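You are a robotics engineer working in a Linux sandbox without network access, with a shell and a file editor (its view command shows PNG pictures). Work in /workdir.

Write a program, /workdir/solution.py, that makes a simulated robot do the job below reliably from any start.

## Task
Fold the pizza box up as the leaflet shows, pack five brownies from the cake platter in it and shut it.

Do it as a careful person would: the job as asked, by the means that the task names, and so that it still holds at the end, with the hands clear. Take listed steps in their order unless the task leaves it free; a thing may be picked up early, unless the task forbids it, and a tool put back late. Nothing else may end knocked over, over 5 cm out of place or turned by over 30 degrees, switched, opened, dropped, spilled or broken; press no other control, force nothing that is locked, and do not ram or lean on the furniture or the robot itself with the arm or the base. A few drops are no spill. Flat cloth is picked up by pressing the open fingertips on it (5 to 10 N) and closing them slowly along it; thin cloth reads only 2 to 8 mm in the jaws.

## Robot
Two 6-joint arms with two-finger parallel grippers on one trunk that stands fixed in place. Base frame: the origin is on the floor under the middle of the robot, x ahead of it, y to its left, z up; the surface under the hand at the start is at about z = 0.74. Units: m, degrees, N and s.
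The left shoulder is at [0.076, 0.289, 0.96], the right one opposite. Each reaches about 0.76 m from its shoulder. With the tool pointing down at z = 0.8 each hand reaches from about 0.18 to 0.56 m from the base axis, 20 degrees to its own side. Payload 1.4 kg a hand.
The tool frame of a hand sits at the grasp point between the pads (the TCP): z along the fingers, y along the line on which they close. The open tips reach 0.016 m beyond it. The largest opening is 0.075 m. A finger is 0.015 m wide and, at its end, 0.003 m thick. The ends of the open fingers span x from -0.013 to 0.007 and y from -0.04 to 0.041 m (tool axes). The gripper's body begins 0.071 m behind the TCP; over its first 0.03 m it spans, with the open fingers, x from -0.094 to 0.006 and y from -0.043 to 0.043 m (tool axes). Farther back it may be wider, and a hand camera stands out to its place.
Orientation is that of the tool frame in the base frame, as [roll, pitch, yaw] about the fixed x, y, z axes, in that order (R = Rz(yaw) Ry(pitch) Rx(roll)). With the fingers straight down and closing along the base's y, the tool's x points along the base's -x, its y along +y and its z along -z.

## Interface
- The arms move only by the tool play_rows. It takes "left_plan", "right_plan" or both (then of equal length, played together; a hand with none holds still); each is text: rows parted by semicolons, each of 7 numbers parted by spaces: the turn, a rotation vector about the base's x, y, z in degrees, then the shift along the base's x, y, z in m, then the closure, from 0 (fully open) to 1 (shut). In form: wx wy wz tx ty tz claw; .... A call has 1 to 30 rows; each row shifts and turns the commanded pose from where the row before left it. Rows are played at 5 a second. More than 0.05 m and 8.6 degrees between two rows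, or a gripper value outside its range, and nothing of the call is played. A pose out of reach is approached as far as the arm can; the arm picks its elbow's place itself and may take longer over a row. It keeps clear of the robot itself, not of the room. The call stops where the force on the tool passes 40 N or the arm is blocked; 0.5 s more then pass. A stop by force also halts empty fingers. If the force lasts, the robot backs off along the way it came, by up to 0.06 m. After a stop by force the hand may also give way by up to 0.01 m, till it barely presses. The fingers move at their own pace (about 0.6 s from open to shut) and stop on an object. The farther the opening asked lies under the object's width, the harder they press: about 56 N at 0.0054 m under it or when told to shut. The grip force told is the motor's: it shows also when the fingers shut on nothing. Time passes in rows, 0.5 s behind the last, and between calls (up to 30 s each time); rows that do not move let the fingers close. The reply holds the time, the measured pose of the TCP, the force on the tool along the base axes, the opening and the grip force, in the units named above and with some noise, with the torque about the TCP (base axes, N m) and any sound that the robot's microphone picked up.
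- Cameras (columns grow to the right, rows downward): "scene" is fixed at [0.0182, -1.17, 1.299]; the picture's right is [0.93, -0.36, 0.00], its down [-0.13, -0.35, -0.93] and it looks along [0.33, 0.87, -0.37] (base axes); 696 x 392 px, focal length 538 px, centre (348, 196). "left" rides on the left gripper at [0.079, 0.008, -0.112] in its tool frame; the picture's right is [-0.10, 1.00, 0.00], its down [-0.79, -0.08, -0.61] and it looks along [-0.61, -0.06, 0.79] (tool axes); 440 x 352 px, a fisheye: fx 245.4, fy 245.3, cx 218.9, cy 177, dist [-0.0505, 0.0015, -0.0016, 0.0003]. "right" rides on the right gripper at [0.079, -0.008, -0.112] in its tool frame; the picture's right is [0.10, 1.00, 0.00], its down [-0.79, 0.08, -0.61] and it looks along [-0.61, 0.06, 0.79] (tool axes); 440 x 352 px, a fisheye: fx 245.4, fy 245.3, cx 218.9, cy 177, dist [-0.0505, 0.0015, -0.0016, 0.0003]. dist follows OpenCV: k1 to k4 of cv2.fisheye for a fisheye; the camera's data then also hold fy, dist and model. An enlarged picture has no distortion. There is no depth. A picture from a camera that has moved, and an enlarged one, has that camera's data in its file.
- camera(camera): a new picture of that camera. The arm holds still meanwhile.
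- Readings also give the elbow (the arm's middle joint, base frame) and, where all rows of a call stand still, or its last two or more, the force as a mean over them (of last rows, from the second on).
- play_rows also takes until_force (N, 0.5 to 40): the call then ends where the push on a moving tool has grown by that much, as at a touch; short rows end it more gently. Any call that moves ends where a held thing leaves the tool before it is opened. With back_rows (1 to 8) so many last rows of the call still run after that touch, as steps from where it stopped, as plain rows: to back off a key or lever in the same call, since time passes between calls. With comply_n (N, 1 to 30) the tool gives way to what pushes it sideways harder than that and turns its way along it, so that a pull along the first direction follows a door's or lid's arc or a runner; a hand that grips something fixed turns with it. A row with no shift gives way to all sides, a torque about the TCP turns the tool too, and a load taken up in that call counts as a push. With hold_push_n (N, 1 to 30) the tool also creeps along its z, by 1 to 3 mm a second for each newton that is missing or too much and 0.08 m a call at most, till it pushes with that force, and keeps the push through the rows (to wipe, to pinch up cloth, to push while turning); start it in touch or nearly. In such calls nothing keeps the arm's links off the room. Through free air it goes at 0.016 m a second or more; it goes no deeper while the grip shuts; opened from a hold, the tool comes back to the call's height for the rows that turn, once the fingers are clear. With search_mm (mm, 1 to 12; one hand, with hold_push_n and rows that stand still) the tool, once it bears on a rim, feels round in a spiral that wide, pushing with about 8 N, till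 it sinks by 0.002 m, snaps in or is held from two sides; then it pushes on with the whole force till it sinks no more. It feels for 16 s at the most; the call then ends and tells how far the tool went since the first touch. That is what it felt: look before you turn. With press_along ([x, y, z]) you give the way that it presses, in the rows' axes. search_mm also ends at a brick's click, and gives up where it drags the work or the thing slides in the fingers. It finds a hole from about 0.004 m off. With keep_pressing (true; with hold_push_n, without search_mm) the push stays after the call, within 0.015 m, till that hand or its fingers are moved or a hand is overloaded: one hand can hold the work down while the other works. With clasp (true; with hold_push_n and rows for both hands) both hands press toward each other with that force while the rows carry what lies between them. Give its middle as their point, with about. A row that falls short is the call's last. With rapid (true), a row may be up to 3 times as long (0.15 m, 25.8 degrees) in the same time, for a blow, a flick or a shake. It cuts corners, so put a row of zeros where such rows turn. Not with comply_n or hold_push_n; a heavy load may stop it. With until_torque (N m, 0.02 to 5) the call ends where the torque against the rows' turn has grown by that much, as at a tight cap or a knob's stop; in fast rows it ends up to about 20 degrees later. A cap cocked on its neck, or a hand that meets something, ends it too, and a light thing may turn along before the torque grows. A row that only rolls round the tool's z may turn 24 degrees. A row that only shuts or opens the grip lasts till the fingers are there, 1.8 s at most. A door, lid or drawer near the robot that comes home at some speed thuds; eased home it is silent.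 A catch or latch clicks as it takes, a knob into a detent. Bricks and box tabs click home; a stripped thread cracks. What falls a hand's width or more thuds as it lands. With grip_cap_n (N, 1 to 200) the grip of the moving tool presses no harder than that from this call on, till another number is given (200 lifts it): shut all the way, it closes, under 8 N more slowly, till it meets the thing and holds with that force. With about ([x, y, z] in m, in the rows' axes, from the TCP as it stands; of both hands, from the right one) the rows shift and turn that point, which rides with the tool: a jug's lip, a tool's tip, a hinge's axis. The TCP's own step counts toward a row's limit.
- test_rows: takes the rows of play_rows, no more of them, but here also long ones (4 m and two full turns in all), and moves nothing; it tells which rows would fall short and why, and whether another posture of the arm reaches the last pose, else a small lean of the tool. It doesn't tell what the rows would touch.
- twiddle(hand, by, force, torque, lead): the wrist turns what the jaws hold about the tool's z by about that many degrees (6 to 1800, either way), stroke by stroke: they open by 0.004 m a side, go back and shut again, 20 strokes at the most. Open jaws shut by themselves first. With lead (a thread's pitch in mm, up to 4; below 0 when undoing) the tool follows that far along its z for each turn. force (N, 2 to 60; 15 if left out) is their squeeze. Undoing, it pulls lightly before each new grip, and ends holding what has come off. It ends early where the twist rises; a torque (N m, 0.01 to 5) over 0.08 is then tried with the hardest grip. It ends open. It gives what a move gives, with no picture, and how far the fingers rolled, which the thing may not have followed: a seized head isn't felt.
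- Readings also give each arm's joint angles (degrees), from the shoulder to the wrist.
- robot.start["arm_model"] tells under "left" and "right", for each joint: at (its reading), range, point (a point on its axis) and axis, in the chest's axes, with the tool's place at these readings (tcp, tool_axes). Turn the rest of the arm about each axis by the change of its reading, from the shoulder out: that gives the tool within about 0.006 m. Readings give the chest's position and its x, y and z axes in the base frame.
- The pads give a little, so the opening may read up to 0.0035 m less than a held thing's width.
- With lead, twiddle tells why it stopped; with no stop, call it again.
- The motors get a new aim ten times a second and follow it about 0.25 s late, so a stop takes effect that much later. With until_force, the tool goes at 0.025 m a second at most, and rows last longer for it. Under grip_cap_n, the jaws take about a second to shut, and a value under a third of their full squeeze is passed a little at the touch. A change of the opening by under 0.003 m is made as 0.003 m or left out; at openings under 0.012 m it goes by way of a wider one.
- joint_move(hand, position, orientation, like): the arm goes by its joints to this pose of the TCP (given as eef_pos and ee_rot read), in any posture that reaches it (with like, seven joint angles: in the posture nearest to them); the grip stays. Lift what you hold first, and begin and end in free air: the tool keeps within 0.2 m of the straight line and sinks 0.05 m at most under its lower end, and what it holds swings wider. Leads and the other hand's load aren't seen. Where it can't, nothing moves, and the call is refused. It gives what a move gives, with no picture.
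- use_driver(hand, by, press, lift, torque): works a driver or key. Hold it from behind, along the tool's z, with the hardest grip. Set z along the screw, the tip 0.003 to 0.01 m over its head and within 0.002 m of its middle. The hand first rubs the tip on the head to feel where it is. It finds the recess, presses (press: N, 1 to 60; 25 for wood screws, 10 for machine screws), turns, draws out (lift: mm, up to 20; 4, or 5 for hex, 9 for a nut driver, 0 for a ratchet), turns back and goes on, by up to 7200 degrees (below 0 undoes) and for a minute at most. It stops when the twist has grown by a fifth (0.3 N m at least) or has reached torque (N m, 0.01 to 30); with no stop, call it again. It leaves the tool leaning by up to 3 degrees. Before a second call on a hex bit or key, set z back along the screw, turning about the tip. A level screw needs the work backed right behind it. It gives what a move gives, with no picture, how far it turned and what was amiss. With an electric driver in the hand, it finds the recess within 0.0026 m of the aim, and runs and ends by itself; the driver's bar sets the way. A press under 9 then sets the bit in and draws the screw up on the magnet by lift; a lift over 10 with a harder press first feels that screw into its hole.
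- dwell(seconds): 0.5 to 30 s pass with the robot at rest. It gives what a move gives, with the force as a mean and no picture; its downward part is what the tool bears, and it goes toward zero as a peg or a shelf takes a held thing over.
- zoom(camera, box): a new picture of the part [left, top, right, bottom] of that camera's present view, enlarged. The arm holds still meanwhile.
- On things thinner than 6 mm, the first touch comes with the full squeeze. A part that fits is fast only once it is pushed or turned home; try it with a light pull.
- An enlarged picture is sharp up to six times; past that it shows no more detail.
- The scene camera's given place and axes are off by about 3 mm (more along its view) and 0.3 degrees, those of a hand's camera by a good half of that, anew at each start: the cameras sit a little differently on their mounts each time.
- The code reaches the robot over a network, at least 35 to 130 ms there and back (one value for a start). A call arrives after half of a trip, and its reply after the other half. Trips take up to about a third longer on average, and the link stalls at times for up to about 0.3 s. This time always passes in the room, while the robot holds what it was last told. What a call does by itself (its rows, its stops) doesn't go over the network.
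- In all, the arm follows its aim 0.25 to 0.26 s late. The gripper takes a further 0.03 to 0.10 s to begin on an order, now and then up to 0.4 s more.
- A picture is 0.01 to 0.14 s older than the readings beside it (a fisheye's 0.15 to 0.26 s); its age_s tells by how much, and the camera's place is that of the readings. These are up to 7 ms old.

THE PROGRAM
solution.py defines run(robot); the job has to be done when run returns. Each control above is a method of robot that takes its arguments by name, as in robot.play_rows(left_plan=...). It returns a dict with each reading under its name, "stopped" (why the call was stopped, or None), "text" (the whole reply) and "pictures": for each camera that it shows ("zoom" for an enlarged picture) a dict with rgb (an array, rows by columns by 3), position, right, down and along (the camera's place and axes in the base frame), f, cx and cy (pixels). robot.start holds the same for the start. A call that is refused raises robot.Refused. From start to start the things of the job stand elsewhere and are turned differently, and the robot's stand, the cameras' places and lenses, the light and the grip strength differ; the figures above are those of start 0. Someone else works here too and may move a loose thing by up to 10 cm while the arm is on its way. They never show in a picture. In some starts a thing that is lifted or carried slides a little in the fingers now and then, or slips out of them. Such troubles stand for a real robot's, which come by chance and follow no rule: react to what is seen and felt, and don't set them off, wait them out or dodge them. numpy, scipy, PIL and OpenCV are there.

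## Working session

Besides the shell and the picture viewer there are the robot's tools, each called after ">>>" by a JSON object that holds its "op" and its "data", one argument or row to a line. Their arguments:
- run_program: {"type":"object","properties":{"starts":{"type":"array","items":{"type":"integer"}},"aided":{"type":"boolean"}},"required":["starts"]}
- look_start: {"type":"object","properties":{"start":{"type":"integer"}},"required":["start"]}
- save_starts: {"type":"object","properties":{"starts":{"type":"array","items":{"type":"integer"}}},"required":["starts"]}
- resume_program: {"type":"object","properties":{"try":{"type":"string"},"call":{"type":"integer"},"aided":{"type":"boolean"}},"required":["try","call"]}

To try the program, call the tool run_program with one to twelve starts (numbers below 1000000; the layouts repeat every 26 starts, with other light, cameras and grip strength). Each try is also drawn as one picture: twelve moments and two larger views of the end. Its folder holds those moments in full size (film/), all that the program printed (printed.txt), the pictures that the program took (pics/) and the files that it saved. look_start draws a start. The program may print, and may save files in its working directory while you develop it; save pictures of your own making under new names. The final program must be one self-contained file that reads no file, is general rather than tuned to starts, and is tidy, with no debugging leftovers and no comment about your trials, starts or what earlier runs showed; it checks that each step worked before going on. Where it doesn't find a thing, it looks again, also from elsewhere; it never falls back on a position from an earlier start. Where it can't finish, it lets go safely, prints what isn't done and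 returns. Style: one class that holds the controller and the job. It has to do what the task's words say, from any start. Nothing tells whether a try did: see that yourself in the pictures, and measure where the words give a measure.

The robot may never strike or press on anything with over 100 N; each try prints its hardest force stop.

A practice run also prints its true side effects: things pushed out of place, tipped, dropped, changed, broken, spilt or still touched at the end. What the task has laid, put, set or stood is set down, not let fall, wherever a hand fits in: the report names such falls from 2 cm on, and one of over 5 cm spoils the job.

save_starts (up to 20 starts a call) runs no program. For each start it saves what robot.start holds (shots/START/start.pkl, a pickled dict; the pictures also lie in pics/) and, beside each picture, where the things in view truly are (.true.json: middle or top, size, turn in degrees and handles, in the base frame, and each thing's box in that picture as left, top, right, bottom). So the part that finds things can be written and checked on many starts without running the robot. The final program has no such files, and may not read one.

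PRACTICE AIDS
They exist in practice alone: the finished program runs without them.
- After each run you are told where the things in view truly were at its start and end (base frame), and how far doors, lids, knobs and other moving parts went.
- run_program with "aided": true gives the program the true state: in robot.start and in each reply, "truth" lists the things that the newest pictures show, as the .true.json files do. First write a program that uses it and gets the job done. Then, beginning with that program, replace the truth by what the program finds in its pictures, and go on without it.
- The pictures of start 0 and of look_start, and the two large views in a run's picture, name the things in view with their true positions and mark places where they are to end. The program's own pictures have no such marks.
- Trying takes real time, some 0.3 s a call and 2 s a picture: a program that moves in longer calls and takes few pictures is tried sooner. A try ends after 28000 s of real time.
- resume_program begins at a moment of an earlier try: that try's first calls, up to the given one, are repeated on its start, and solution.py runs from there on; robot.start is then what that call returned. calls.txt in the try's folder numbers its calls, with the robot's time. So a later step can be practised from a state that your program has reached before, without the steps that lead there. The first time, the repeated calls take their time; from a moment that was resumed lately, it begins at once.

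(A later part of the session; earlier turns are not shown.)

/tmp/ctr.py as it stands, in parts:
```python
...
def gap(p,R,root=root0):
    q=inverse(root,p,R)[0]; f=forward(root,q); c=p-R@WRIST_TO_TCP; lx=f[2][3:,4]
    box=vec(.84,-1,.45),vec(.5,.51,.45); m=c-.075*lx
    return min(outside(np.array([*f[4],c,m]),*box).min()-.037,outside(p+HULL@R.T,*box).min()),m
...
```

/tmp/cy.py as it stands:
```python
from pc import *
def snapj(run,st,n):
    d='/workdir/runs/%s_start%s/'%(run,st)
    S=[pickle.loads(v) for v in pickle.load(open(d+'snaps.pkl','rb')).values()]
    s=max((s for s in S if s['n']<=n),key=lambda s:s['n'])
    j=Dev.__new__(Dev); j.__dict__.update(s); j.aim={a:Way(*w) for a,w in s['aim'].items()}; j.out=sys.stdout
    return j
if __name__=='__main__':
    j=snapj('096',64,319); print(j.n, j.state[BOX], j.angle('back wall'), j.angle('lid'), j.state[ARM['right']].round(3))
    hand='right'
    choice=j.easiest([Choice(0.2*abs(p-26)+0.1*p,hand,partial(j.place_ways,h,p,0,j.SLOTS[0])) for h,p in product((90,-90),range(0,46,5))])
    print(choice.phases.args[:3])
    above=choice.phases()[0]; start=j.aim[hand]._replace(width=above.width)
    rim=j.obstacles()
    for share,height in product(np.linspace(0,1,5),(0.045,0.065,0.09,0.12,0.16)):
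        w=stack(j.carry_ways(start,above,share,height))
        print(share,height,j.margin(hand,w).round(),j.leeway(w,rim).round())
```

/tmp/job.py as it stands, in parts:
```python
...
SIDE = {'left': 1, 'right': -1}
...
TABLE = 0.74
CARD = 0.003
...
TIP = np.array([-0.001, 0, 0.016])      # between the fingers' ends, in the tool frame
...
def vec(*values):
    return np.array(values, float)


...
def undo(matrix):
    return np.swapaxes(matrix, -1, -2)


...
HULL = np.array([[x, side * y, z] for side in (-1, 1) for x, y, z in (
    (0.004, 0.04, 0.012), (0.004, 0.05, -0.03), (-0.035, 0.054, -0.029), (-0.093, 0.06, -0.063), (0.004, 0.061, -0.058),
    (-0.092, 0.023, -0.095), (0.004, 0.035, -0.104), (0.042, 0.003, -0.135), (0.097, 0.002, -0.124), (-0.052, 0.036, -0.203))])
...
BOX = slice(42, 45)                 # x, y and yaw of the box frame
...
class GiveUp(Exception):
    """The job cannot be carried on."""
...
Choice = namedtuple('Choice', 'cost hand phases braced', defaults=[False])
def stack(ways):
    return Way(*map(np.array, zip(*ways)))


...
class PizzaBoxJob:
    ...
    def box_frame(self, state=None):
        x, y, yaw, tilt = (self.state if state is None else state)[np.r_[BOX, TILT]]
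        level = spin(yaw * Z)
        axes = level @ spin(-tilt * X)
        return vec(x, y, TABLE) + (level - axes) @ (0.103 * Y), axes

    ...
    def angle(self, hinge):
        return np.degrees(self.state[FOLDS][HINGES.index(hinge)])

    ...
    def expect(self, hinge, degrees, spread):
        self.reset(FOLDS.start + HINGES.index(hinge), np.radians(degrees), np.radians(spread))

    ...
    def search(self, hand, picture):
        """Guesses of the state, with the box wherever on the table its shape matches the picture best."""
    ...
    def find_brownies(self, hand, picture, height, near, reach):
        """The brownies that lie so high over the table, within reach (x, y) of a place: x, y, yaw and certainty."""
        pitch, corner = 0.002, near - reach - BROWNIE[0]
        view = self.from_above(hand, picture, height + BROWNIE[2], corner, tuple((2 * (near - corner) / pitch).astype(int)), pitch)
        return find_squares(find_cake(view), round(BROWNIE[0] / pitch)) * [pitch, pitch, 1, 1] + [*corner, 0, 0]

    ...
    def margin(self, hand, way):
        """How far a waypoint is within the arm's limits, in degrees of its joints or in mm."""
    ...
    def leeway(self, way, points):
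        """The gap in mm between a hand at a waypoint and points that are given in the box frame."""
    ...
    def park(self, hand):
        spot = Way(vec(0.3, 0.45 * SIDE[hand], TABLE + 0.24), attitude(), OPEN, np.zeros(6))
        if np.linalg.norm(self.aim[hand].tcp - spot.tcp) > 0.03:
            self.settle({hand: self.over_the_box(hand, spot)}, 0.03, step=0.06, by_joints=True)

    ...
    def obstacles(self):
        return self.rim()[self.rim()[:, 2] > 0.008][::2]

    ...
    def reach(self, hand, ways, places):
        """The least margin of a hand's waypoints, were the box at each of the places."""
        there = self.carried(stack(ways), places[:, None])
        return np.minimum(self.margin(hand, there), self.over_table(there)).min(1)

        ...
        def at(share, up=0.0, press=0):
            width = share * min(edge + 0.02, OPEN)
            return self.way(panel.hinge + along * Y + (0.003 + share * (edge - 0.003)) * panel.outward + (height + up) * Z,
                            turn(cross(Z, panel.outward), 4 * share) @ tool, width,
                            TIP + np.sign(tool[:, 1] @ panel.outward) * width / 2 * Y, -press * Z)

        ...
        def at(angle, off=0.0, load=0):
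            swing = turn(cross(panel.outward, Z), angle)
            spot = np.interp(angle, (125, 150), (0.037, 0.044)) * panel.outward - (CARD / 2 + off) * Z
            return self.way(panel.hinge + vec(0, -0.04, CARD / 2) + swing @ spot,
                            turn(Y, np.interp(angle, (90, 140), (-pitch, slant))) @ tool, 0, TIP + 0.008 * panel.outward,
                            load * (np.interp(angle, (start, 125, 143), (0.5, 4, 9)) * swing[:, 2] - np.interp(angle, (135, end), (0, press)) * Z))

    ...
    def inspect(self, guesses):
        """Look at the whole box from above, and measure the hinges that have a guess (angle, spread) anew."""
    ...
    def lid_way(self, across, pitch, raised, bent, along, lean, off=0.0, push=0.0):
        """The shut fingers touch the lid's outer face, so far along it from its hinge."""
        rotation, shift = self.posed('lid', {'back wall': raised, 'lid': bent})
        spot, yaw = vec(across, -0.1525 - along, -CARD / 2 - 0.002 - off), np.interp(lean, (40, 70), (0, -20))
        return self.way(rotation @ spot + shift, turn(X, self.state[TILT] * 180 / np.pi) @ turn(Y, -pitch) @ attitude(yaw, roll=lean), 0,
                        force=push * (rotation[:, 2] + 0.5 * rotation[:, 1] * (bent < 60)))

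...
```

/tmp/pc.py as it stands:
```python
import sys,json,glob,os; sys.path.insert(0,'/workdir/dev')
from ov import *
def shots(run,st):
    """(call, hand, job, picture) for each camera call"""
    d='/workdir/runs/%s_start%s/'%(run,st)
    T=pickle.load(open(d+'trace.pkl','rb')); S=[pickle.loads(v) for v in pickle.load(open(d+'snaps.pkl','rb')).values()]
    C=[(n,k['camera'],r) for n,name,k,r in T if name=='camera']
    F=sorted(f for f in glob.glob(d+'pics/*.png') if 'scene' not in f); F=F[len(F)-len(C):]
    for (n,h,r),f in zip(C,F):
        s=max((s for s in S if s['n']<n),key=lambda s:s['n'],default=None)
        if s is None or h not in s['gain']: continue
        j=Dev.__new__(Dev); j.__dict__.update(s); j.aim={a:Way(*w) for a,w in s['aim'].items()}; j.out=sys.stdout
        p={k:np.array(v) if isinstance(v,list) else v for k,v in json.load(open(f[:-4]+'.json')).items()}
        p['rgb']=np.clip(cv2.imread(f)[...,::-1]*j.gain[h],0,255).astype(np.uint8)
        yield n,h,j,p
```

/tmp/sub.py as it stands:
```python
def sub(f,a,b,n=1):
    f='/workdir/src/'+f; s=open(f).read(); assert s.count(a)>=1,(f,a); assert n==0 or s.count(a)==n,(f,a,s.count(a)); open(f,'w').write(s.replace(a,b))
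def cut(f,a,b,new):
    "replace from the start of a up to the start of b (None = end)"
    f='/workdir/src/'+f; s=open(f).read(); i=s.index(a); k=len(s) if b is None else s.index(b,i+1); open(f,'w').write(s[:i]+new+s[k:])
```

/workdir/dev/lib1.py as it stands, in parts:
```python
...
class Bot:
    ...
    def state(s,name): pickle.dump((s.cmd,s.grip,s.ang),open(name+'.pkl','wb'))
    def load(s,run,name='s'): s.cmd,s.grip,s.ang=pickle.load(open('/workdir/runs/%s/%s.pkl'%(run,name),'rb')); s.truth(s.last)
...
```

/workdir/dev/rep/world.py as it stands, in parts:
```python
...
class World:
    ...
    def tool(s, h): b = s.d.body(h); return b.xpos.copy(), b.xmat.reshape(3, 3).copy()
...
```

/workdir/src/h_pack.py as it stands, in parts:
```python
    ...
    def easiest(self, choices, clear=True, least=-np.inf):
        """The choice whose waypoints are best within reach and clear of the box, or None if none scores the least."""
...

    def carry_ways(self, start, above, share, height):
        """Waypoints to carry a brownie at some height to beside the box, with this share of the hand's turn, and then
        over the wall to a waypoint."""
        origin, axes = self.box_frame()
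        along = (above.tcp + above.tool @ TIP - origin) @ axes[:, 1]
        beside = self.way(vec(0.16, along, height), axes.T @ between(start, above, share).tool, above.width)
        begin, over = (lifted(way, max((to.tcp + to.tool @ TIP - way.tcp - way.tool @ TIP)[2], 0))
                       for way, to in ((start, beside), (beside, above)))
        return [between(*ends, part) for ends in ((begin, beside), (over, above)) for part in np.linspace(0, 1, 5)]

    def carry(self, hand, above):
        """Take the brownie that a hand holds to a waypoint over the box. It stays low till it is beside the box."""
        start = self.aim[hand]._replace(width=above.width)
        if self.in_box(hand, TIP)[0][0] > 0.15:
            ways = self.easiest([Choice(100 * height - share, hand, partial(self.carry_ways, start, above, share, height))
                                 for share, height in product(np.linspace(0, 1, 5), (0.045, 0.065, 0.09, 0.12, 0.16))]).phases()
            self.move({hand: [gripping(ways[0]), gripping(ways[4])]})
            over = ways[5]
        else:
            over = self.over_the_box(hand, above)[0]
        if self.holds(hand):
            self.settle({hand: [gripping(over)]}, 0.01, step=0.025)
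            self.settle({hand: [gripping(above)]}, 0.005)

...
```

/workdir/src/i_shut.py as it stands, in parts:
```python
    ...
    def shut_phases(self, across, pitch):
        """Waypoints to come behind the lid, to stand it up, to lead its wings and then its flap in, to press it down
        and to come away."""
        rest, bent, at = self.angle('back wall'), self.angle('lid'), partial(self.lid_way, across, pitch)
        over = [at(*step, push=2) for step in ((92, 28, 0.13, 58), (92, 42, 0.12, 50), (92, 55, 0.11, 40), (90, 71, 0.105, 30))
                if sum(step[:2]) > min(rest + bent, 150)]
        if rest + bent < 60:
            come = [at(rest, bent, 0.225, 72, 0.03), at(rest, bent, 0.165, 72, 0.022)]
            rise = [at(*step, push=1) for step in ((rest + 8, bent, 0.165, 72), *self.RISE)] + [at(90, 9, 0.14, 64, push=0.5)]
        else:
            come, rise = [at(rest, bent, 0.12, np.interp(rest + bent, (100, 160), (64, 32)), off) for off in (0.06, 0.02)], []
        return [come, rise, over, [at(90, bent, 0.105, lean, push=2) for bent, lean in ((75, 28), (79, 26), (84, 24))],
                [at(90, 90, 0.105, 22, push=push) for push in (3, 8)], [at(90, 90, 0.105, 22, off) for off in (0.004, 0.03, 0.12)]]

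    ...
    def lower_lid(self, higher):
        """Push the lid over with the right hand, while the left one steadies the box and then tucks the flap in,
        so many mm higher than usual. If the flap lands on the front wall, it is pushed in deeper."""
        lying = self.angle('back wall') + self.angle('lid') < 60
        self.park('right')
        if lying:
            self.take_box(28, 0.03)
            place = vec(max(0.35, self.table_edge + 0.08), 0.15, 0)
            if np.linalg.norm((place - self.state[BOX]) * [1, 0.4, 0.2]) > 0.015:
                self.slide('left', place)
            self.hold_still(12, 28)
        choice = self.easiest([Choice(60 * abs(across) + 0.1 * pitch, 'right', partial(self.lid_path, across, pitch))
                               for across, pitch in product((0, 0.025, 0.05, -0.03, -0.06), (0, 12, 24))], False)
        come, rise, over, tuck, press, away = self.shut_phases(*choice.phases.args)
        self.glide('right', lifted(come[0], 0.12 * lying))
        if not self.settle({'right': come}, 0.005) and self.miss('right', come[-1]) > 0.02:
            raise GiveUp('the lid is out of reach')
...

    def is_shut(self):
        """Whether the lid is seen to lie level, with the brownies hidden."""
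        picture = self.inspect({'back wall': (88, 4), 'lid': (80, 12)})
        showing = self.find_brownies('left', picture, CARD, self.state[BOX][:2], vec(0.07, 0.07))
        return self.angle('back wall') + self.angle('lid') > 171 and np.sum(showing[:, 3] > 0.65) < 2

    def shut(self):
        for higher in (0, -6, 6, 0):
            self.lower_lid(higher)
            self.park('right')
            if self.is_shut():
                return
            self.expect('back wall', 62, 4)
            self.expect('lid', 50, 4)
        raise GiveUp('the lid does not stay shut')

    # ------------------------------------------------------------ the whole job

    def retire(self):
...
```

View /tmp/a.png

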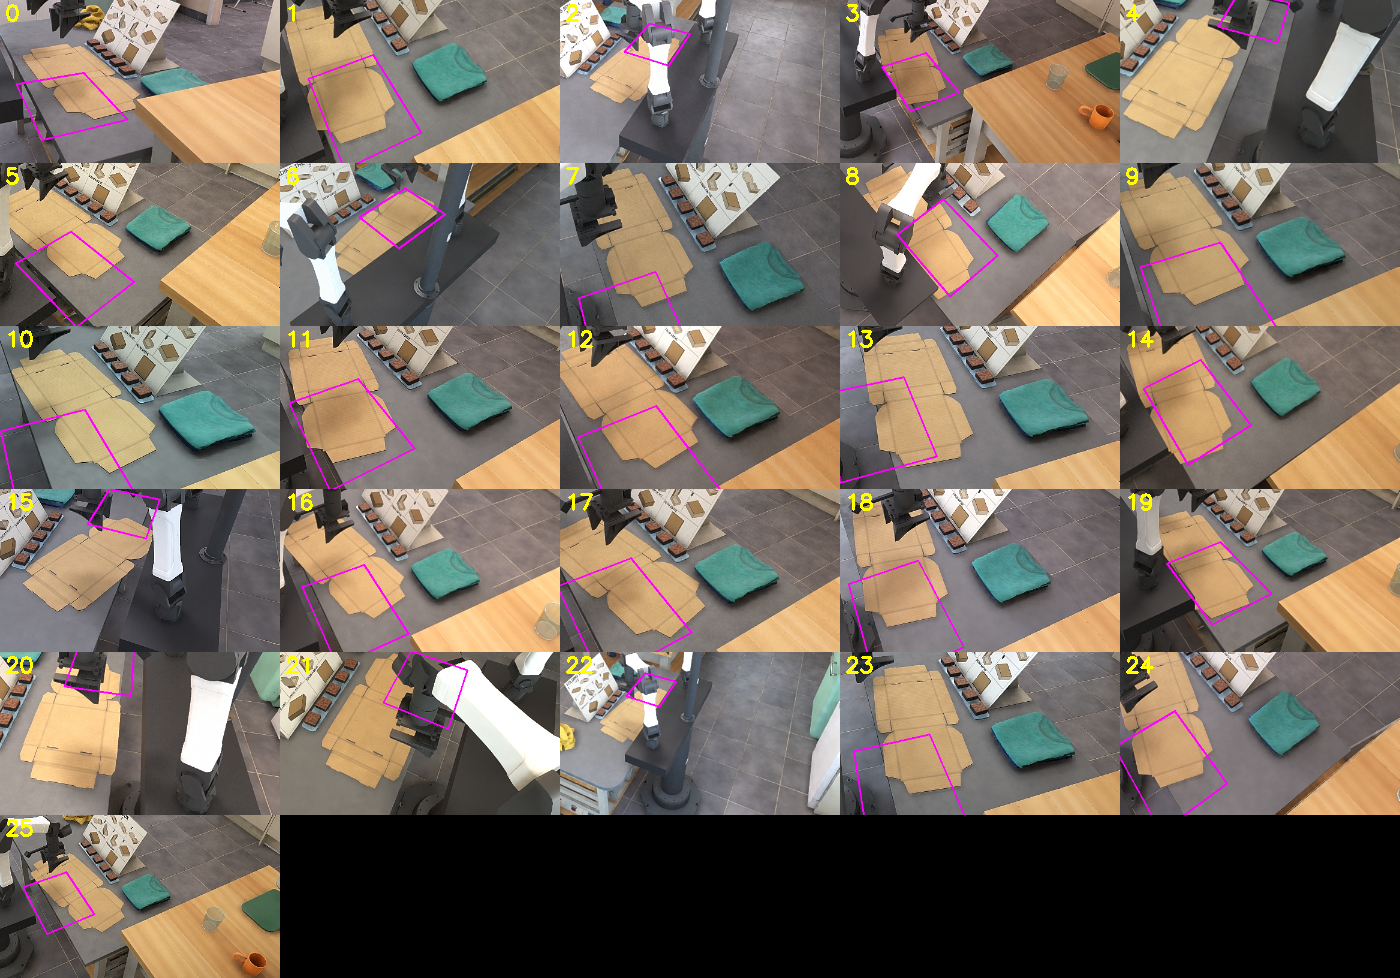

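```bash
cd /tmp; cat > /tmp/lo.py <<'E'
from cy import *
from ctr import gap
j=snapj('096',71,369)
for bx,by in ((0.35,0.15),(0.35,0.12),(0.41,0.15)):
  j.state[BOX]=bx,by,0
  for rest,offs in ((24,(0.03,0.022)),(17,(0.03,0.022)),(14,(0.022,0.014)),(12,(0.018,0.01))):
    for across,pitch in ((0,0),(0,12),(0,24),(0.05,12),(-0.03,0)):
        w=stack([j.lid_way(across,pitch,rest,0,al,72,off) for al,off in zip((0.225,0.165),offs)])
        hull=w.tcp[:,None,:]+HULL@undo(w.tool)
        tip=w.tcp+w.tool@TIP
        print(bx,by,rest,across,pitch,'tip',((tip[:,2]-TABLE)*1e3).round(),'hull',((hull[...,2].min(1)-TABLE)*1e3).round(),'m',j.margin('right',w).round(),'ctr',round(gap(w.tcp[0],w.tool[0])[0]*1e3))
E
python3 lo.py; cd /workdir; grep -h "MARK stage7" runs/09[56]_*/log.txt | grep -o " BW=[0-9]*\| L=[-0-9]*" | tr -d '\n'; for d in runs/09[56]_*; do grep -h "take_box.*SEE" $d/log.txt | tail -1 | grep -o "BW~[^ ]* L~[^ ]*"; done | tr '\n' ';'
```

```text
0.35 0.15 24 0 0 tip [83. 66.] hull [46. 29.] m [16. 20.] ctr 33
0.35 0.15 24 0 12 tip [83. 66.] hull [41. 24.] m [12. 18.] ctr 33
0.35 0.15 24 0 24 tip [83. 66.] hull [37. 20.] m [8. 7.] ctr 34
0.35 0.15 24 0.05 12 tip [83. 66.] hull [41. 24.] m [13. 19.] ctr 38
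0.35 0.15 24 -0.03 0 tip [83. 66.] hull [46. 29.] m [ 2. -2.] ctr 31
0.35 0.15 17 0 0 tip [50. 40.] hull [13.  3.] m [16. 19.] ctr 24
0.35 0.15 17 0 12 tip [50. 40.] hull [ 8. -1.] m [12. 17.] ctr 23
0.35 0.15 17 0 24 tip [50. 40.] hull [ 4. -6.] m [7. 5.] ctr 23
0.35 0.15 17 0.05 12 tip [50. 40.] hull [ 8. -1.] m [13. 18.] ctr 28
0.35 0.15 17 -0.03 0 tip [50. 40.] hull [13.  3.] m [-5. -2.] ctr 21
0.35 0.15 14 0 0 tip [44. 37.] hull [ 6. -1.] m [16. 19.] ctr 23
0.35 0.15 14 0 12 tip [44. 37.] hull [ 2. -5.] m [12. 17.] ctr 22
0.35 0.15 14 0 24 tip [44. 37.] hull [ -3. -10.] m [7. 4.] ctr 23
0.35 0.15 14 0.05 12 tip [44. 37.] hull [ 2. -5.] m [13. 18.] ctr 28
0.35 0.15 14 -0.03 0 tip [44. 37.] hull [ 6. -1.] m [-5. -2.] ctr 21
0.35 0.15 12 0 0 tip [38. 33.] hull [ 0. -4.] m [16. 19.] ctr 23
0.35 0.15 12 0 12 tip [38. 33.] hull [-4. -8.] m [12. 17.] ctr 22
0.35 0.15 12 0 24 tip [38. 33.] hull [ -9. -13.] m [7. 4.] ctr 22
0.35 0.15 12 0.05 12 tip [38. 33.] hull [-4. -8.] m [13. 18.] ctr 27
0.35 0.15 12 -0.03 0 tip [38. 33.] hull [ 0. -4.] m [-5. -2.] ctr 20
0.35 0.12 24 0 0 tip [83. 66.] hull [46. 29.] m [17. 17.] ctr -2
0.35 0.12 24 0 12 tip [83. 66.] hull [41. 24.] m [12. 14.] ctr -4
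0.35 0.12 24 0 24 tip [83. 66.] hull [37. 20.] m [ 7. 12.] ctr -5
0.35 0.12 24 0.05 12 tip [83. 66.] hull [41. 24.] m [12. 16.] ctr 0
0.35 0.12 24 -0.03 0 tip [83. 66.] hull [46. 29.] m [ 2. -3.] ctr -4
0.35 0.12 17 0 0 tip [50. 40.] hull [13.  3.] m [17. 17.] ctr -11
0.35 0.12 17 0 12 tip [50. 40.] hull [ 8. -1.] m [12. 14.] ctr -13
0.35 0.12 17 0 24 tip [50. 40.] hull [ 4. -6.] m [ 7. 11.] ctr -14
0.35 0.12 17 0.05 12 tip [50. 40.] hull [ 8. -1.] m [12. 15.] ctr -9
0.35 0.12 17 -0.03 0 tip [50. 40.] hull [13.  3.] m [-5. -4.] ctr -13
0.35 0.12 14 0 0 tip [44. 37.] hull [ 6. -1.] m [17. 17.] ctr -11
0.35 0.12 14 0 12 tip [44. 37.] hull [ 2. -5.] m [12. 14.] ctr -13
0.35 0.12 14 0 24 tip [44. 37.] hull [ -3. -10.] m [ 7. 11.] ctr -14
0.35 0.12 14 0.05 12 tip [44. 37.] hull [ 2. -5.] m [12. 15.] ctr -10
0.35 0.12 14 -0.03 0 tip [44. 37.] hull [ 6. -1.] m [-5. -4.] ctr -13
0.35 0.12 12 0 0 tip [38. 33.] hull [ 0. -4.] m [17. 17.] ctr -12
0.35 0.12 12 0 12 tip [38. 33.] hull [-4. -8.] m [12. 14.] ctr -13
0.35 0.12 12 0 24 tip [38. 33.] hull [ -9. -13.] m [ 7. 11.] ctr -14
0.35 0.12 12 0.05 12 tip [38. 33.] hull [-4. -8.] m [12. 15.] ctr -10
0.35 0.12 12 -0.03 0 tip [38. 33.] hull [ 0. -4.] m [-5. -4.] ctr -13
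0.41 0.15 24 0 0 tip [83. 66.] hull [46. 29.] m [17. 21.] ctr 38
0.41 0.15 24 0 12 tip [83. 66.] hull [41. 24.] m [13. 19.] ctr 39
0.41 0.15 24 0 24 tip [83. 66.] hull [37. 20.] m [10. 18.] ctr 44
0.41 0.15 24 0.05 12 tip [83. 66.] hull [41. 24.] m [14. 20.] ctr 44
0.41 0.15 24 -0.03 0 tip [83. 66.] hull [46. 29.] m [16. 20.] ctr 36
0.41 0.15 17 0 0 tip [50. 40.] hull [13.  3.] m [16. 20.] ctr 28
0.41 0.15 17 0 12 tip [50. 40.] hull [ 8. -1.] m [13. 19.] ctr 29
0.41 0.15 17 0 24 tip [50. 40.] hull [ 4. -6.] m [ 9. 15.] ctr 32
0.41 0.15 17 0.05 12 tip [50. 40.] hull [ 8. -1.] m [14. 19.] ctr 33
0.41 0.15 17 -0.03 0 tip [50. 40.] hull [13.  3.] m [16. 20.] ctr 26
0.41 0.15 14 0 0 tip [44. 37.] hull [ 6. -1.] m [16. 20.] ctr 28
0.41 0.15 14 0 12 tip [44. 37.] hull [ 2. -5.] m [13. 19.] ctr 28
0.41 0.15 14 0 24 tip [44. 37.] hull [ -3. -10.] m [ 9. 15.] ctr 31
0.41 0.15 14 0.05 12 tip [44. 37.] hull [ 2. -5.] m [14. 19.] ctr 32
0.41 0.15 14 -0.03 0 tip [44. 37.] hull [ 6. -1.] m [16. 20.] ctr 26
0.41 0.15 12 0 0 tip [38. 33.] hull [ 0. -4.] m [16. 20.] ctr 27
0.41 0.15 12 0 12 tip [38. 33.] hull [-4. -8.] m [13. 19.] ctr 28
0.41 0.15 12 0 24 tip [38. 33.] hull [ -9. -13.] m [ 9. 14.] ctr 31
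0.41 0.15 12 0.05 12 tip [38. 33.] hull [-4. -8.] m [14. 19.] ctr 32
0.41 0.15 12 -0.03 0 tip [38. 33.] hull [ 0. -4.] m [16. 20.] ctr 25
 BW=24 L=3 BW=22 L=2 BW=25 BW=26 L=3 BW=24 L=2 BW=25 BW=23 L=2 BW=22 BW=27 L=-2 BW=19 L=2 BW=25 BW=26 L=3 BW=22 BW=24 BW=22 L=3 BW=23 BW=20 L=2 BW=22 BW=22 L=3 L=2 BW=21 BW=25 L=2 BW=23BW~25(24)±2 L~1(3)±2;BW~24(22)±2 L~0(2)±3;BW~27(26)±2 L~1(3)±3;BW~22(24)±2 L~3(2)±2;BW~23(22)±2 L~-0(2)±2;BW~26(27)±2 L~-2(-2)±2;BW~25(25)±2 L~1(2)±2;BW~25(26)±2 L~1(3)±3;BW~34(22)±2 L~1(3)±3;BW~20(20)±2 L~1(2)±2;BW~29(22)±2 L~8(1)±3;BW~23(22)±2 L~-1(3)±3;BW~22(21)±2 L~1(2)±3;BW~23(23)±2 L~0(2)±2;
```

```bash
cd /workdir; cp -r src /tmp/src_29; python3 - <<'E'
exec(open('/tmp/sub.py').read())
sub('i_shut.py',"""        if rest + bent < 60:
            come = [at(rest, bent, 0.225, 72, 0.03), at(rest, bent, 0.165, 72, 0.022)]
            rise = [at(*step, push=1) for step in ((rest + 8, bent, 0.165, 72), *self.RISE)] + [at(90, 9, 0.14, 64, push=0.5)]
""","""        if rest + bent < 60:                               # the hand comes under the lid as low as the table lets it
            come = [at(19, 0, 0.225, 72, 0.03), at(19, 0, 0.165, 72, 0.011)]
            rise = [at(*step, push=1) for step in ((30, 0, 0.165, 72), *self.RISE)] + [at(90, 9, 0.14, 64, push=0.5)]
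""")
sub('i_shut.py',"[1, 0.4, 0.2]","[1, 0.8, 0.2]")
cut('i_shut.py',"    def is_shut(self):","        raise GiveUp('the lid does not stay shut')",'''    def shut(self):
        """Shut the lid till it is seen to lie level, with the brownies hidden."""
        for higher in (0, -6, 6, 0):
            self.lower_lid(higher)
            self.park('right')
            picture = self.inspect({'back wall': (88, 4), 'lid': (80, 12)})
            showing = np.sum(self.find_brownies('left', picture, CARD, self.state[BOX][:2], vec(0.07, 0.07))[:, 3] > 0.65)
            if showing < 2 and self.angle('back wall') + self.angle('lid') > 171:
                return
            for hinge, lying, ajar in (('back wall', 22, 62), ('lid', 0, 50)):
                self.expect(hinge, lying if showing > 3 else ajar, 4)
''')
sub('h_pack.py',"""    def carry_ways(self, start, above, share, height):
        \"\"\"Waypoints to carry a brownie at some height to beside the box, with this share of the hand's turn, and then
        over the wall to a waypoint.\"\"\"
        origin, axes = self.box_frame()
        along = (above.tcp + above.tool @ TIP - origin) @ axes[:, 1]
""","""    def carry_ways(self, start, above, share, height, aside):
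        \"\"\"Waypoints to carry a brownie at some height to beside the box, with this share of the hand's turn, and then
        over the wall to a waypoint. It crosses the wall from so far aside of that waypoint.\"\"\"
        origin, axes = self.box_frame()
        along = (above.tcp + above.tool @ TIP - origin) @ axes[:, 1] + aside
""")
sub('h_pack.py',"""            ways = self.easiest([Choice(100 * height - share, hand, partial(self.carry_ways, start, above, share, height))
                                 for share, height in product(np.linspace(0, 1, 5), (0.045, 0.065, 0.09, 0.12, 0.16))]).phases()
""","""            ways = self.easiest([
                Choice(100 * height + 30 * aside - share, hand, partial(self.carry_ways, start, above, share, height, aside * SIDE[hand]))
                for share, height, aside in product((0, 0.3, 0.6, 1), (0.045, 0.065, 0.09, 0.13), (0, 0.04, 0.08, 0.13, 0.19))]).phases()
""")
E
tail -32 src/i_shut.py | head -5; sed -n '/def shut(self)/,/whole job/p' src/i_shut.py; dev/mk.sh /tmp/e.py; cat > /tmp/cy2.py <<'E'
from cy import *
import time
for run in sys.argv[1:]:
  for d in sorted(glob.glob('/workdir/runs/%s_*'%run)):
    st=int(d.split('start')[1]); L=open(d+'/log.txt').read(); W=re.findall(r'#(\d+) t\d+ (\w+):(.*)',L)
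    k=0; out=[]
    for a,b in zip(W,W[1:]):
        if a[1]=='pick' and b[1]=='carry':
            j=snapj(run,st,int(a[0])); hand='left' if j.aim['left'].width==0 else 'right'
            j.reading={}
            tool=j.aim[hand].tool; picked=np.degrees(np.arccos(-tool[2,2]))
            slot=j.SLOTS[min(k,5)]; k+=1
            choice=j.easiest([Choice(0.2*abs(p-picked)+0.1*p,hand,partial(j.place_ways,h,p,0,slot)) for h,p in product((90,-90),range(0,46,5))])
            pm=j.margin(hand,stack(choice.phases())).min()
            above=choice.phases()[0]; start=j.aim[hand]._replace(width=above.width); r=[]
            for asides in ((0,),(0,0.04,0.08,0.13,0.19)):
                t=time.time()
                c=j.easiest([Choice(100*height+30*aside-share,hand,partial(j.carry_ways,start,above,share,height,aside*SIDE[hand])) for share,height,aside in product((0,.3,.6,1),(0.045,0.065,0.09,0.13),asides)])
                w=stack(c.phases()); r.append(round(j.margin(hand,w)[1:].min()))
            out.append('%s p%d c%d>%d l%d %s'%(hand[0],pm,*r,j.leeway(w,j.obstacles()).min(),'/'.join('%g'%v for v in c.phases.args[2:])))
    print(st,' | '.join(out),flush=True)
E
cd /tmp; python3 cy2.py 095 096
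```

```text
    # ------------------------------------------------------------ the whole job

    def retire(self):
        """Let go of the box and take both hands out of the way."""
    def shut(self):
        """Shut the lid till it is seen to lie level, with the brownies hidden."""
        for higher in (0, -6, 6, 0):
            self.lower_lid(higher)
            self.park('right')
            picture = self.inspect({'back wall': (88, 4), 'lid': (80, 12)})
            showing = np.sum(self.find_brownies('left', picture, CARD, self.state[BOX][:2], vec(0.07, 0.07))[:, 3] > 0.65)
            if showing < 2 and self.angle('back wall') + self.angle('lid') > 171:
                return
            for hinge, lying, ajar in (('back wall', 22, 62), ('lid', 0, 50)):
                self.expect(hinge, lying if showing > 3 else ajar, 4)
        raise GiveUp('the lid does not stay shut')

    # ------------------------------------------------------------ the whole job
52 r p28 c14>14 l12 0.3/0.045/0 | r p33 c38>38 l14 0/0.045/0 | r p44 c24>24 l20 0.6/0.045/0 | l p28 c36>36 l27 1/0.045/0 | l p46 c34>34 l28 1/0.045/0
53 r p33 c-23>17 l18 1/0.045/-0.08 | r p34 c11>20 l15 1/0.045/-0.04 | r p46 c-4>22 l23 0.6/0.045/-0.04 | l p33 c37>37 l27 1/0.045/0 | l p45 c33>33 l31 1/0.045/0
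54 r p28 c-21>17 l31 1/0.045/-0.08 | r p22 c11>21 l12 1/0.045/-0.04 | r p44 c-5>23 l12 0.6/0.045/-0.04 | r p24 c20>20 l20 0.6/0.045/0 | l p42 c30>30 l28 1/0.045/0
55 r p37 c14>14 l11 0/0.045/0 | r p28 c22>22 l11 0.6/0.045/0 | r p46 c10>28 l20 0.3/0.045/-0.04 | l p30 c39>39 l29 1/0.045/0 | l p45 c38>38 l27 1/0.045/0
56 r p26 c16>16 l13 0.3/0.065/0 | r p47 c41>41 l12 0/0.065/0 | l p45 c26>26 l20 1/0.045/0 | l p43 c26>26 l29 1/0.045/0 | l p39 c25>25 l27 1/0.045/0 | l p43 c22>22 l30 1/0.045/0
57 r p30 c1>14 l20 0.6/0.045/-0.04 | r p31 c24>24 l11 0.6/0.045/0 | r p46 c14>14 l25 0.3/0.045/0 | l p32 c38>38 l28 1/0.045/0 | l p46 c37>37 l28 1/0.045/0
58 r p23 c-38>23 l19 1/0.045/-0.13 | r p32 c-36>13 l22 0/0.065/-0.08 | r p20 c-54>20 l17 0.6/0.045/-0.13 | l p33 c40>40 l27 1/0.045/0 | l p48 c36>36 l31 1/0.045/0
59 r p14 c14>14 l22 0.3/0.09/0 | r p46 c28>28 l12 0.6/0.065/0 | l p48 c30>30 l29 1/0.045/0 | l p42 c30>30 l29 1/0.045/0 | l p44 c27>27 l28 1/0.045/0
60 r p23 c-37>23 l19 1/0.045/-0.13 | r p31 c-41>23 l14 1/0.065/-0.13 | r p19 c-54>19 l12 1/0.045/-0.13 | r p33 c-37>14 l23 0.6/0.045/-0.08 | l p48 c36>36 l31 1/0.045/0
61 r p27 c-1>12 l24 0.6/0.045/-0.04 | r p33 c35>35 l20 0.6/0.045/0 | l p47 c39>39 l28 1/0.045/0 | l p26 c37>37 l27 1/0.045/0 | l p44 c35>35 l30 1/0.045/0
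62 r p16 c17>11 l11 0.6/0.065/-0.04 | r p40 c12>12 l13 0.6/0.065/0 | l p50 c33>33 l18 1/0.045/0 | l p39 c33>33 l29 1/0.045/0 | l p43 c32>32 l27 1/0.045/0
63 
64 r p37 c-25>15 l23 1/0.045/-0.08 | l p10 c27>27 l25 1/0.09/0 | r p50 c21>21 l22 0.6/0.045/0 | l p11 c29>29 l29 1/0.045/0 | l p42 c39>39 l30 1/0.045/0 | l p11 c29>29 l30 1/0.045/0
65 r p10 c0>10 l22 0.3/0.13/-0.04 | r p41 c9>9 l0 0/0.09/0 | r p19 c3>19 l6 0.3/0.09/-0.04 | r p38 c15>15 l12 0.3/0.09/0 | l p40 c11>11 l19 1/0.045/0
66 r p31 c-19>22 l28 1/0.045/-0.08 | r p30 c-24>17 l15 1/0.045/-0.08 | r p15 c-42>15 l22 0.3/0.045/-0.08 | r p31 c-3>25 l21 0.6/0.045/-0.04 | l p42 c34>34 l27 1/0.045/0
67 r p35 c22>22 l21 0.3/0.045/0 | r p32 c32>32 l17 0.6/0.045/0 | l p47 c41>41 l29 1/0.045/0 | l p26 c37>37 l29 1/0.045/0 | l p48 c36>36 l30 1/0.045/0 | l p26 c33>33 l25 1/0.045/0
68 r p27 c16>16 l21 0/0.045/0 | r p28 c32>32 l11 0.3/0.045/0 | l p46 c40>40 l29 1/0.045/0 | l p25 c33>33 l27 1/0.045/0 | l p46 c37>37 l30 1/0.045/0
69 r p28 c21>17 l30 1/0.045/-0.08 | r p36 c35>35 l17 0/0.045/0 | r p42 c16>16 l20 0.6/0.045/0 | l p34 c32>32 l29 1/0.045/0 | l p43 c30>30 l27 1/0.045/0
70 r p34 c18>18 l14 0.3/0.045/0 | r p36 c35>35 l19 0.6/0.045/0 | l p47 c42>42 l29 1/0.045/0 | l p27 c36>36 l29 1/0.045/0 | l p43 c41>41 l27 1/0.045/0
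71 r p27 c-21>16 l23 1/0.045/-0.08 | r p32 c11>11 l19 0.6/0.045/0 | r p43 c-8>23 l21 0.6/0.045/-0.04 | l p30 c38>38 l29 1/0.045/0 | l p48 c37>37 l28 1/0.045/0
73 r p17 c9>17 l15 0.3/0.09/-0.04 | r p42 c11>11 l16 0/0.065/0 | r p27 c-1>18 l14 0/0.045/-0.04 | r p50 c34>34 l17 0.6/0.065/0 | l p40 c32>32 l27 1/0.045/0
74 r p20 c-42>20 l15 1/0.045/-0.13 | r p30 c-38>21 l19 1/0.045/-0.13 | r p36 c-27>12 l24 1/0.045/-0.08 | l p33 c38>38 l27 1/0.045/0 | l p46 c34>34 l31 1/0.045/0
75 r p13 c13>13 l10 0/0.045/0 | r p40 c37>37 l13 0.3/0.065/0 | l p46 c28>28 l28 1/0.045/0 | l p42 c28>28 l29 1/0.045/0 | l p41 c24>24 l30 1/0.045/0
76 r p18 c9>18 l15 0.3/0.09/-0.04 | r p49 c13>27 l12 1/0.045/-0.13 | r p27 c-3>15 l11 0/0.045/-0.04 | r p50 c32>32 l19 0.3/0.065/0 | l p42 c25>25 l25 1/0.045/0
```

```bash
cd /workdir; cat > /tmp/reach.py <<'E'
import sys,pickle,glob,re,numpy as np,collections
A=collections.defaultdict(list); B=collections.defaultdict(list)
for run in sys.argv[1:]:
  for d in sorted(glob.glob('/workdir/runs/%s_start*'%run)):
    try: T=pickle.load(open(d+'/trace.pkl','rb'))
    except Exception: continue
    names={int(a):b for a,b in re.findall(r'#(\d+) (?:t\d+ )?(\w+):',open(d+'/log.txt').read())}
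    st=d.split('start')[1]; last='?'
    for n,name,k,r in T:
        last=names.get(n,last)
        m=re.search(r'(left|right) hand out of reach(.*?)short by ([\d.]+) m and ([\d.]+) deg',r.get('text',''))
        if m: A[last,m.group(1)[0],'self' if 'meet' in m.group(2) else 'reach'].append('%s#%d:%d'%(st,n,1000*float(m.group(3))))
        for h in ('left','right'):
            if h+'_plan' in k and r[h+'_joint angles'][3]<38: B[last,h[0]].append('%s#%d:%d'%(st,n,r[h+'_joint angles'][3]))
for k,v in A.items(): print(k,len(v),' '.join(v[:14]))
print()
for k,v in B.items(): print(k,len(v),' '.join(v[:14]))
E
python3 /tmp/reach.py 095 096
```

```text
('pinch', 'l', 'self') 19 54#59:5 54#60:25 54#61:21 54#62:17 54#63:18 54#64:17 66#75:5 66#76:10 66#77:7 66#78:8 66#79:9 66#80:7 67#23:4 67#35:6
('overhead', 'r', 'reach') 6 56#30:26 56#31:12 56#32:19 59#37:12 59#38:20 59#39:6
('set_jaws', 'r', 'reach') 1 58#313:0
('carry', 'r', 'reach') 2 58#351:7 64#321:6
('pick', 'r', 'reach') 1 61#276:29
('pinch', 'r', 'reach') 1 65#28:4
('twist', 'r', 'reach') 1 65#283:28
('pinch', 'r', 'self') 11 68#31:10 68#32:22 68#33:16 68#34:14 68#35:16 68#36:12 71#64:6 71#65:18 71#66:19 71#67:21 71#68:15
('park', 'r', 'reach') 2 68#469:8 71#424:11
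('inspect', 'l', 'reach') 6 68#471:34 68#490:30 68#512:34 71#405:33 71#426:33 71#445:33
('park', 'l', 'reach') 1 68#495:6
('pick', 'l', 'reach') 1 70#379:31
('release', 'l', 'reach') 1 73#126:5

('arrange', 'l') 15 52#77:30 53#40:31 55#62:22 56#73:32 57#66:34 59#74:26 62#74:29 68#87:32 69#109:27 69#115:32 70#111:31 73#105:34 74#134:32 75#64:23
('release', 'l') 17 52#88:26 53#51:22 55#82:20 56#114:24 59#85:35 61#63:21 62#86:36 64#61:33 65#116:31 67#100:33 68#99:23 69#127:26 73#125:21 73#126:27
('carry', 'r') 86 53#293:21 53#294:14 53#295:17 53#296:18 53#338:23 54#277:27 54#278:23 54#279:17 54#280:17 54#316:21 57#267:25 58#306:23 58#307:19 58#308:16
('slide', 'r') 3 54#51:36 58#58:35 60#52:37
('release', 'r') 7 54#52:29 56#100:28 58#59:20 60#53:18 66#68:29 70#108:30 71#57:25
('twist', 'r') 5 55#211:36 65#283:25 68#282:35 73#275:35 75#224:37
('grip_side', 'r') 1 56#42:35
('place', 'r') 1 56#303:29
('pick', 'l') 6 56#363:35 56#365:34 56#366:37 56#368:34 56#369:34 70#379:21
('slide', 'l') 1 61#62:36
('pick', 'r') 1 61#276:18
('grip_side', 'l') 1 62#76:37
('park', 'r') 2 68#469:17 71#424:16
('pinch', 'l') 1 70#53:34
('arrange', 'r') 2 70#56:32 70#97:35
```

```bash
cd /workdir; cat /tmp/l6.py | tail -20; timeout 500 python3 /tmp/l6.py 2>&1 | tail -8 | cut -c1-250
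```

```text
exec(open('/workdir/dev/rep/lab.py').read())
def f(seed):
    j=setup(seed,(.37,0,0),dict(fS=(92,91),nS=(92,91),fFE=(85,90),nFE=(85,90),fBE=(85,85),nBE=(85,85),FW=(90,90),WT=(90,90),IW=(90,90)),log='/tmp/rep/l%d.txt'%seed)
    j.stage=5; t=time.time()
    try: j.go()
    except GiveUp as e: return 'GIVEUP %s'%e
    except Exception: return traceback.format_exc()[-600:]
    return ' '.join('%s%.0f'%(short(n),a) for n,a in j.w.angles().items())+' t%.0f real%.0f'%(j.w.t,time.time()-t)
def g(seed):
    j=setup(seed,(.37,0,0),dict(fS=(92,91),nS=(92,91),fFE=(85,90),nFE=(85,90),fBE=(85,85),nBE=(85,85),FW=(90,90),WT=(90,90),IW=(90,90)),log='/tmp/rep/l%d.txt'%seed,blind=False)
    j.stage=5; t=time.time()
    try: j.go()
    except GiveUp as e: return 'GIVEUP %s'%e
    except Exception: return traceback.format_exc()[-600:]
    return ' '.join('%s%.0f'%(short(n),a) for n,a in j.w.angles().items())+' t%.0f real%.0f'%(j.w.t,time.time()-t)
for r in pmap(g,(1,4)): print(r)
FW90 WT88 IW92 BW89 L91 FL88 fS91 fFE90 fBE89 fW95 nS91 nFE90 nBE89 nW95 t357 real39
FW90 WT89 IW92 BW88 L91 FL88 fS91 fFE90 fBE89 fW95 nS91 nFE90 nBE89 nW94 t395 real43
```

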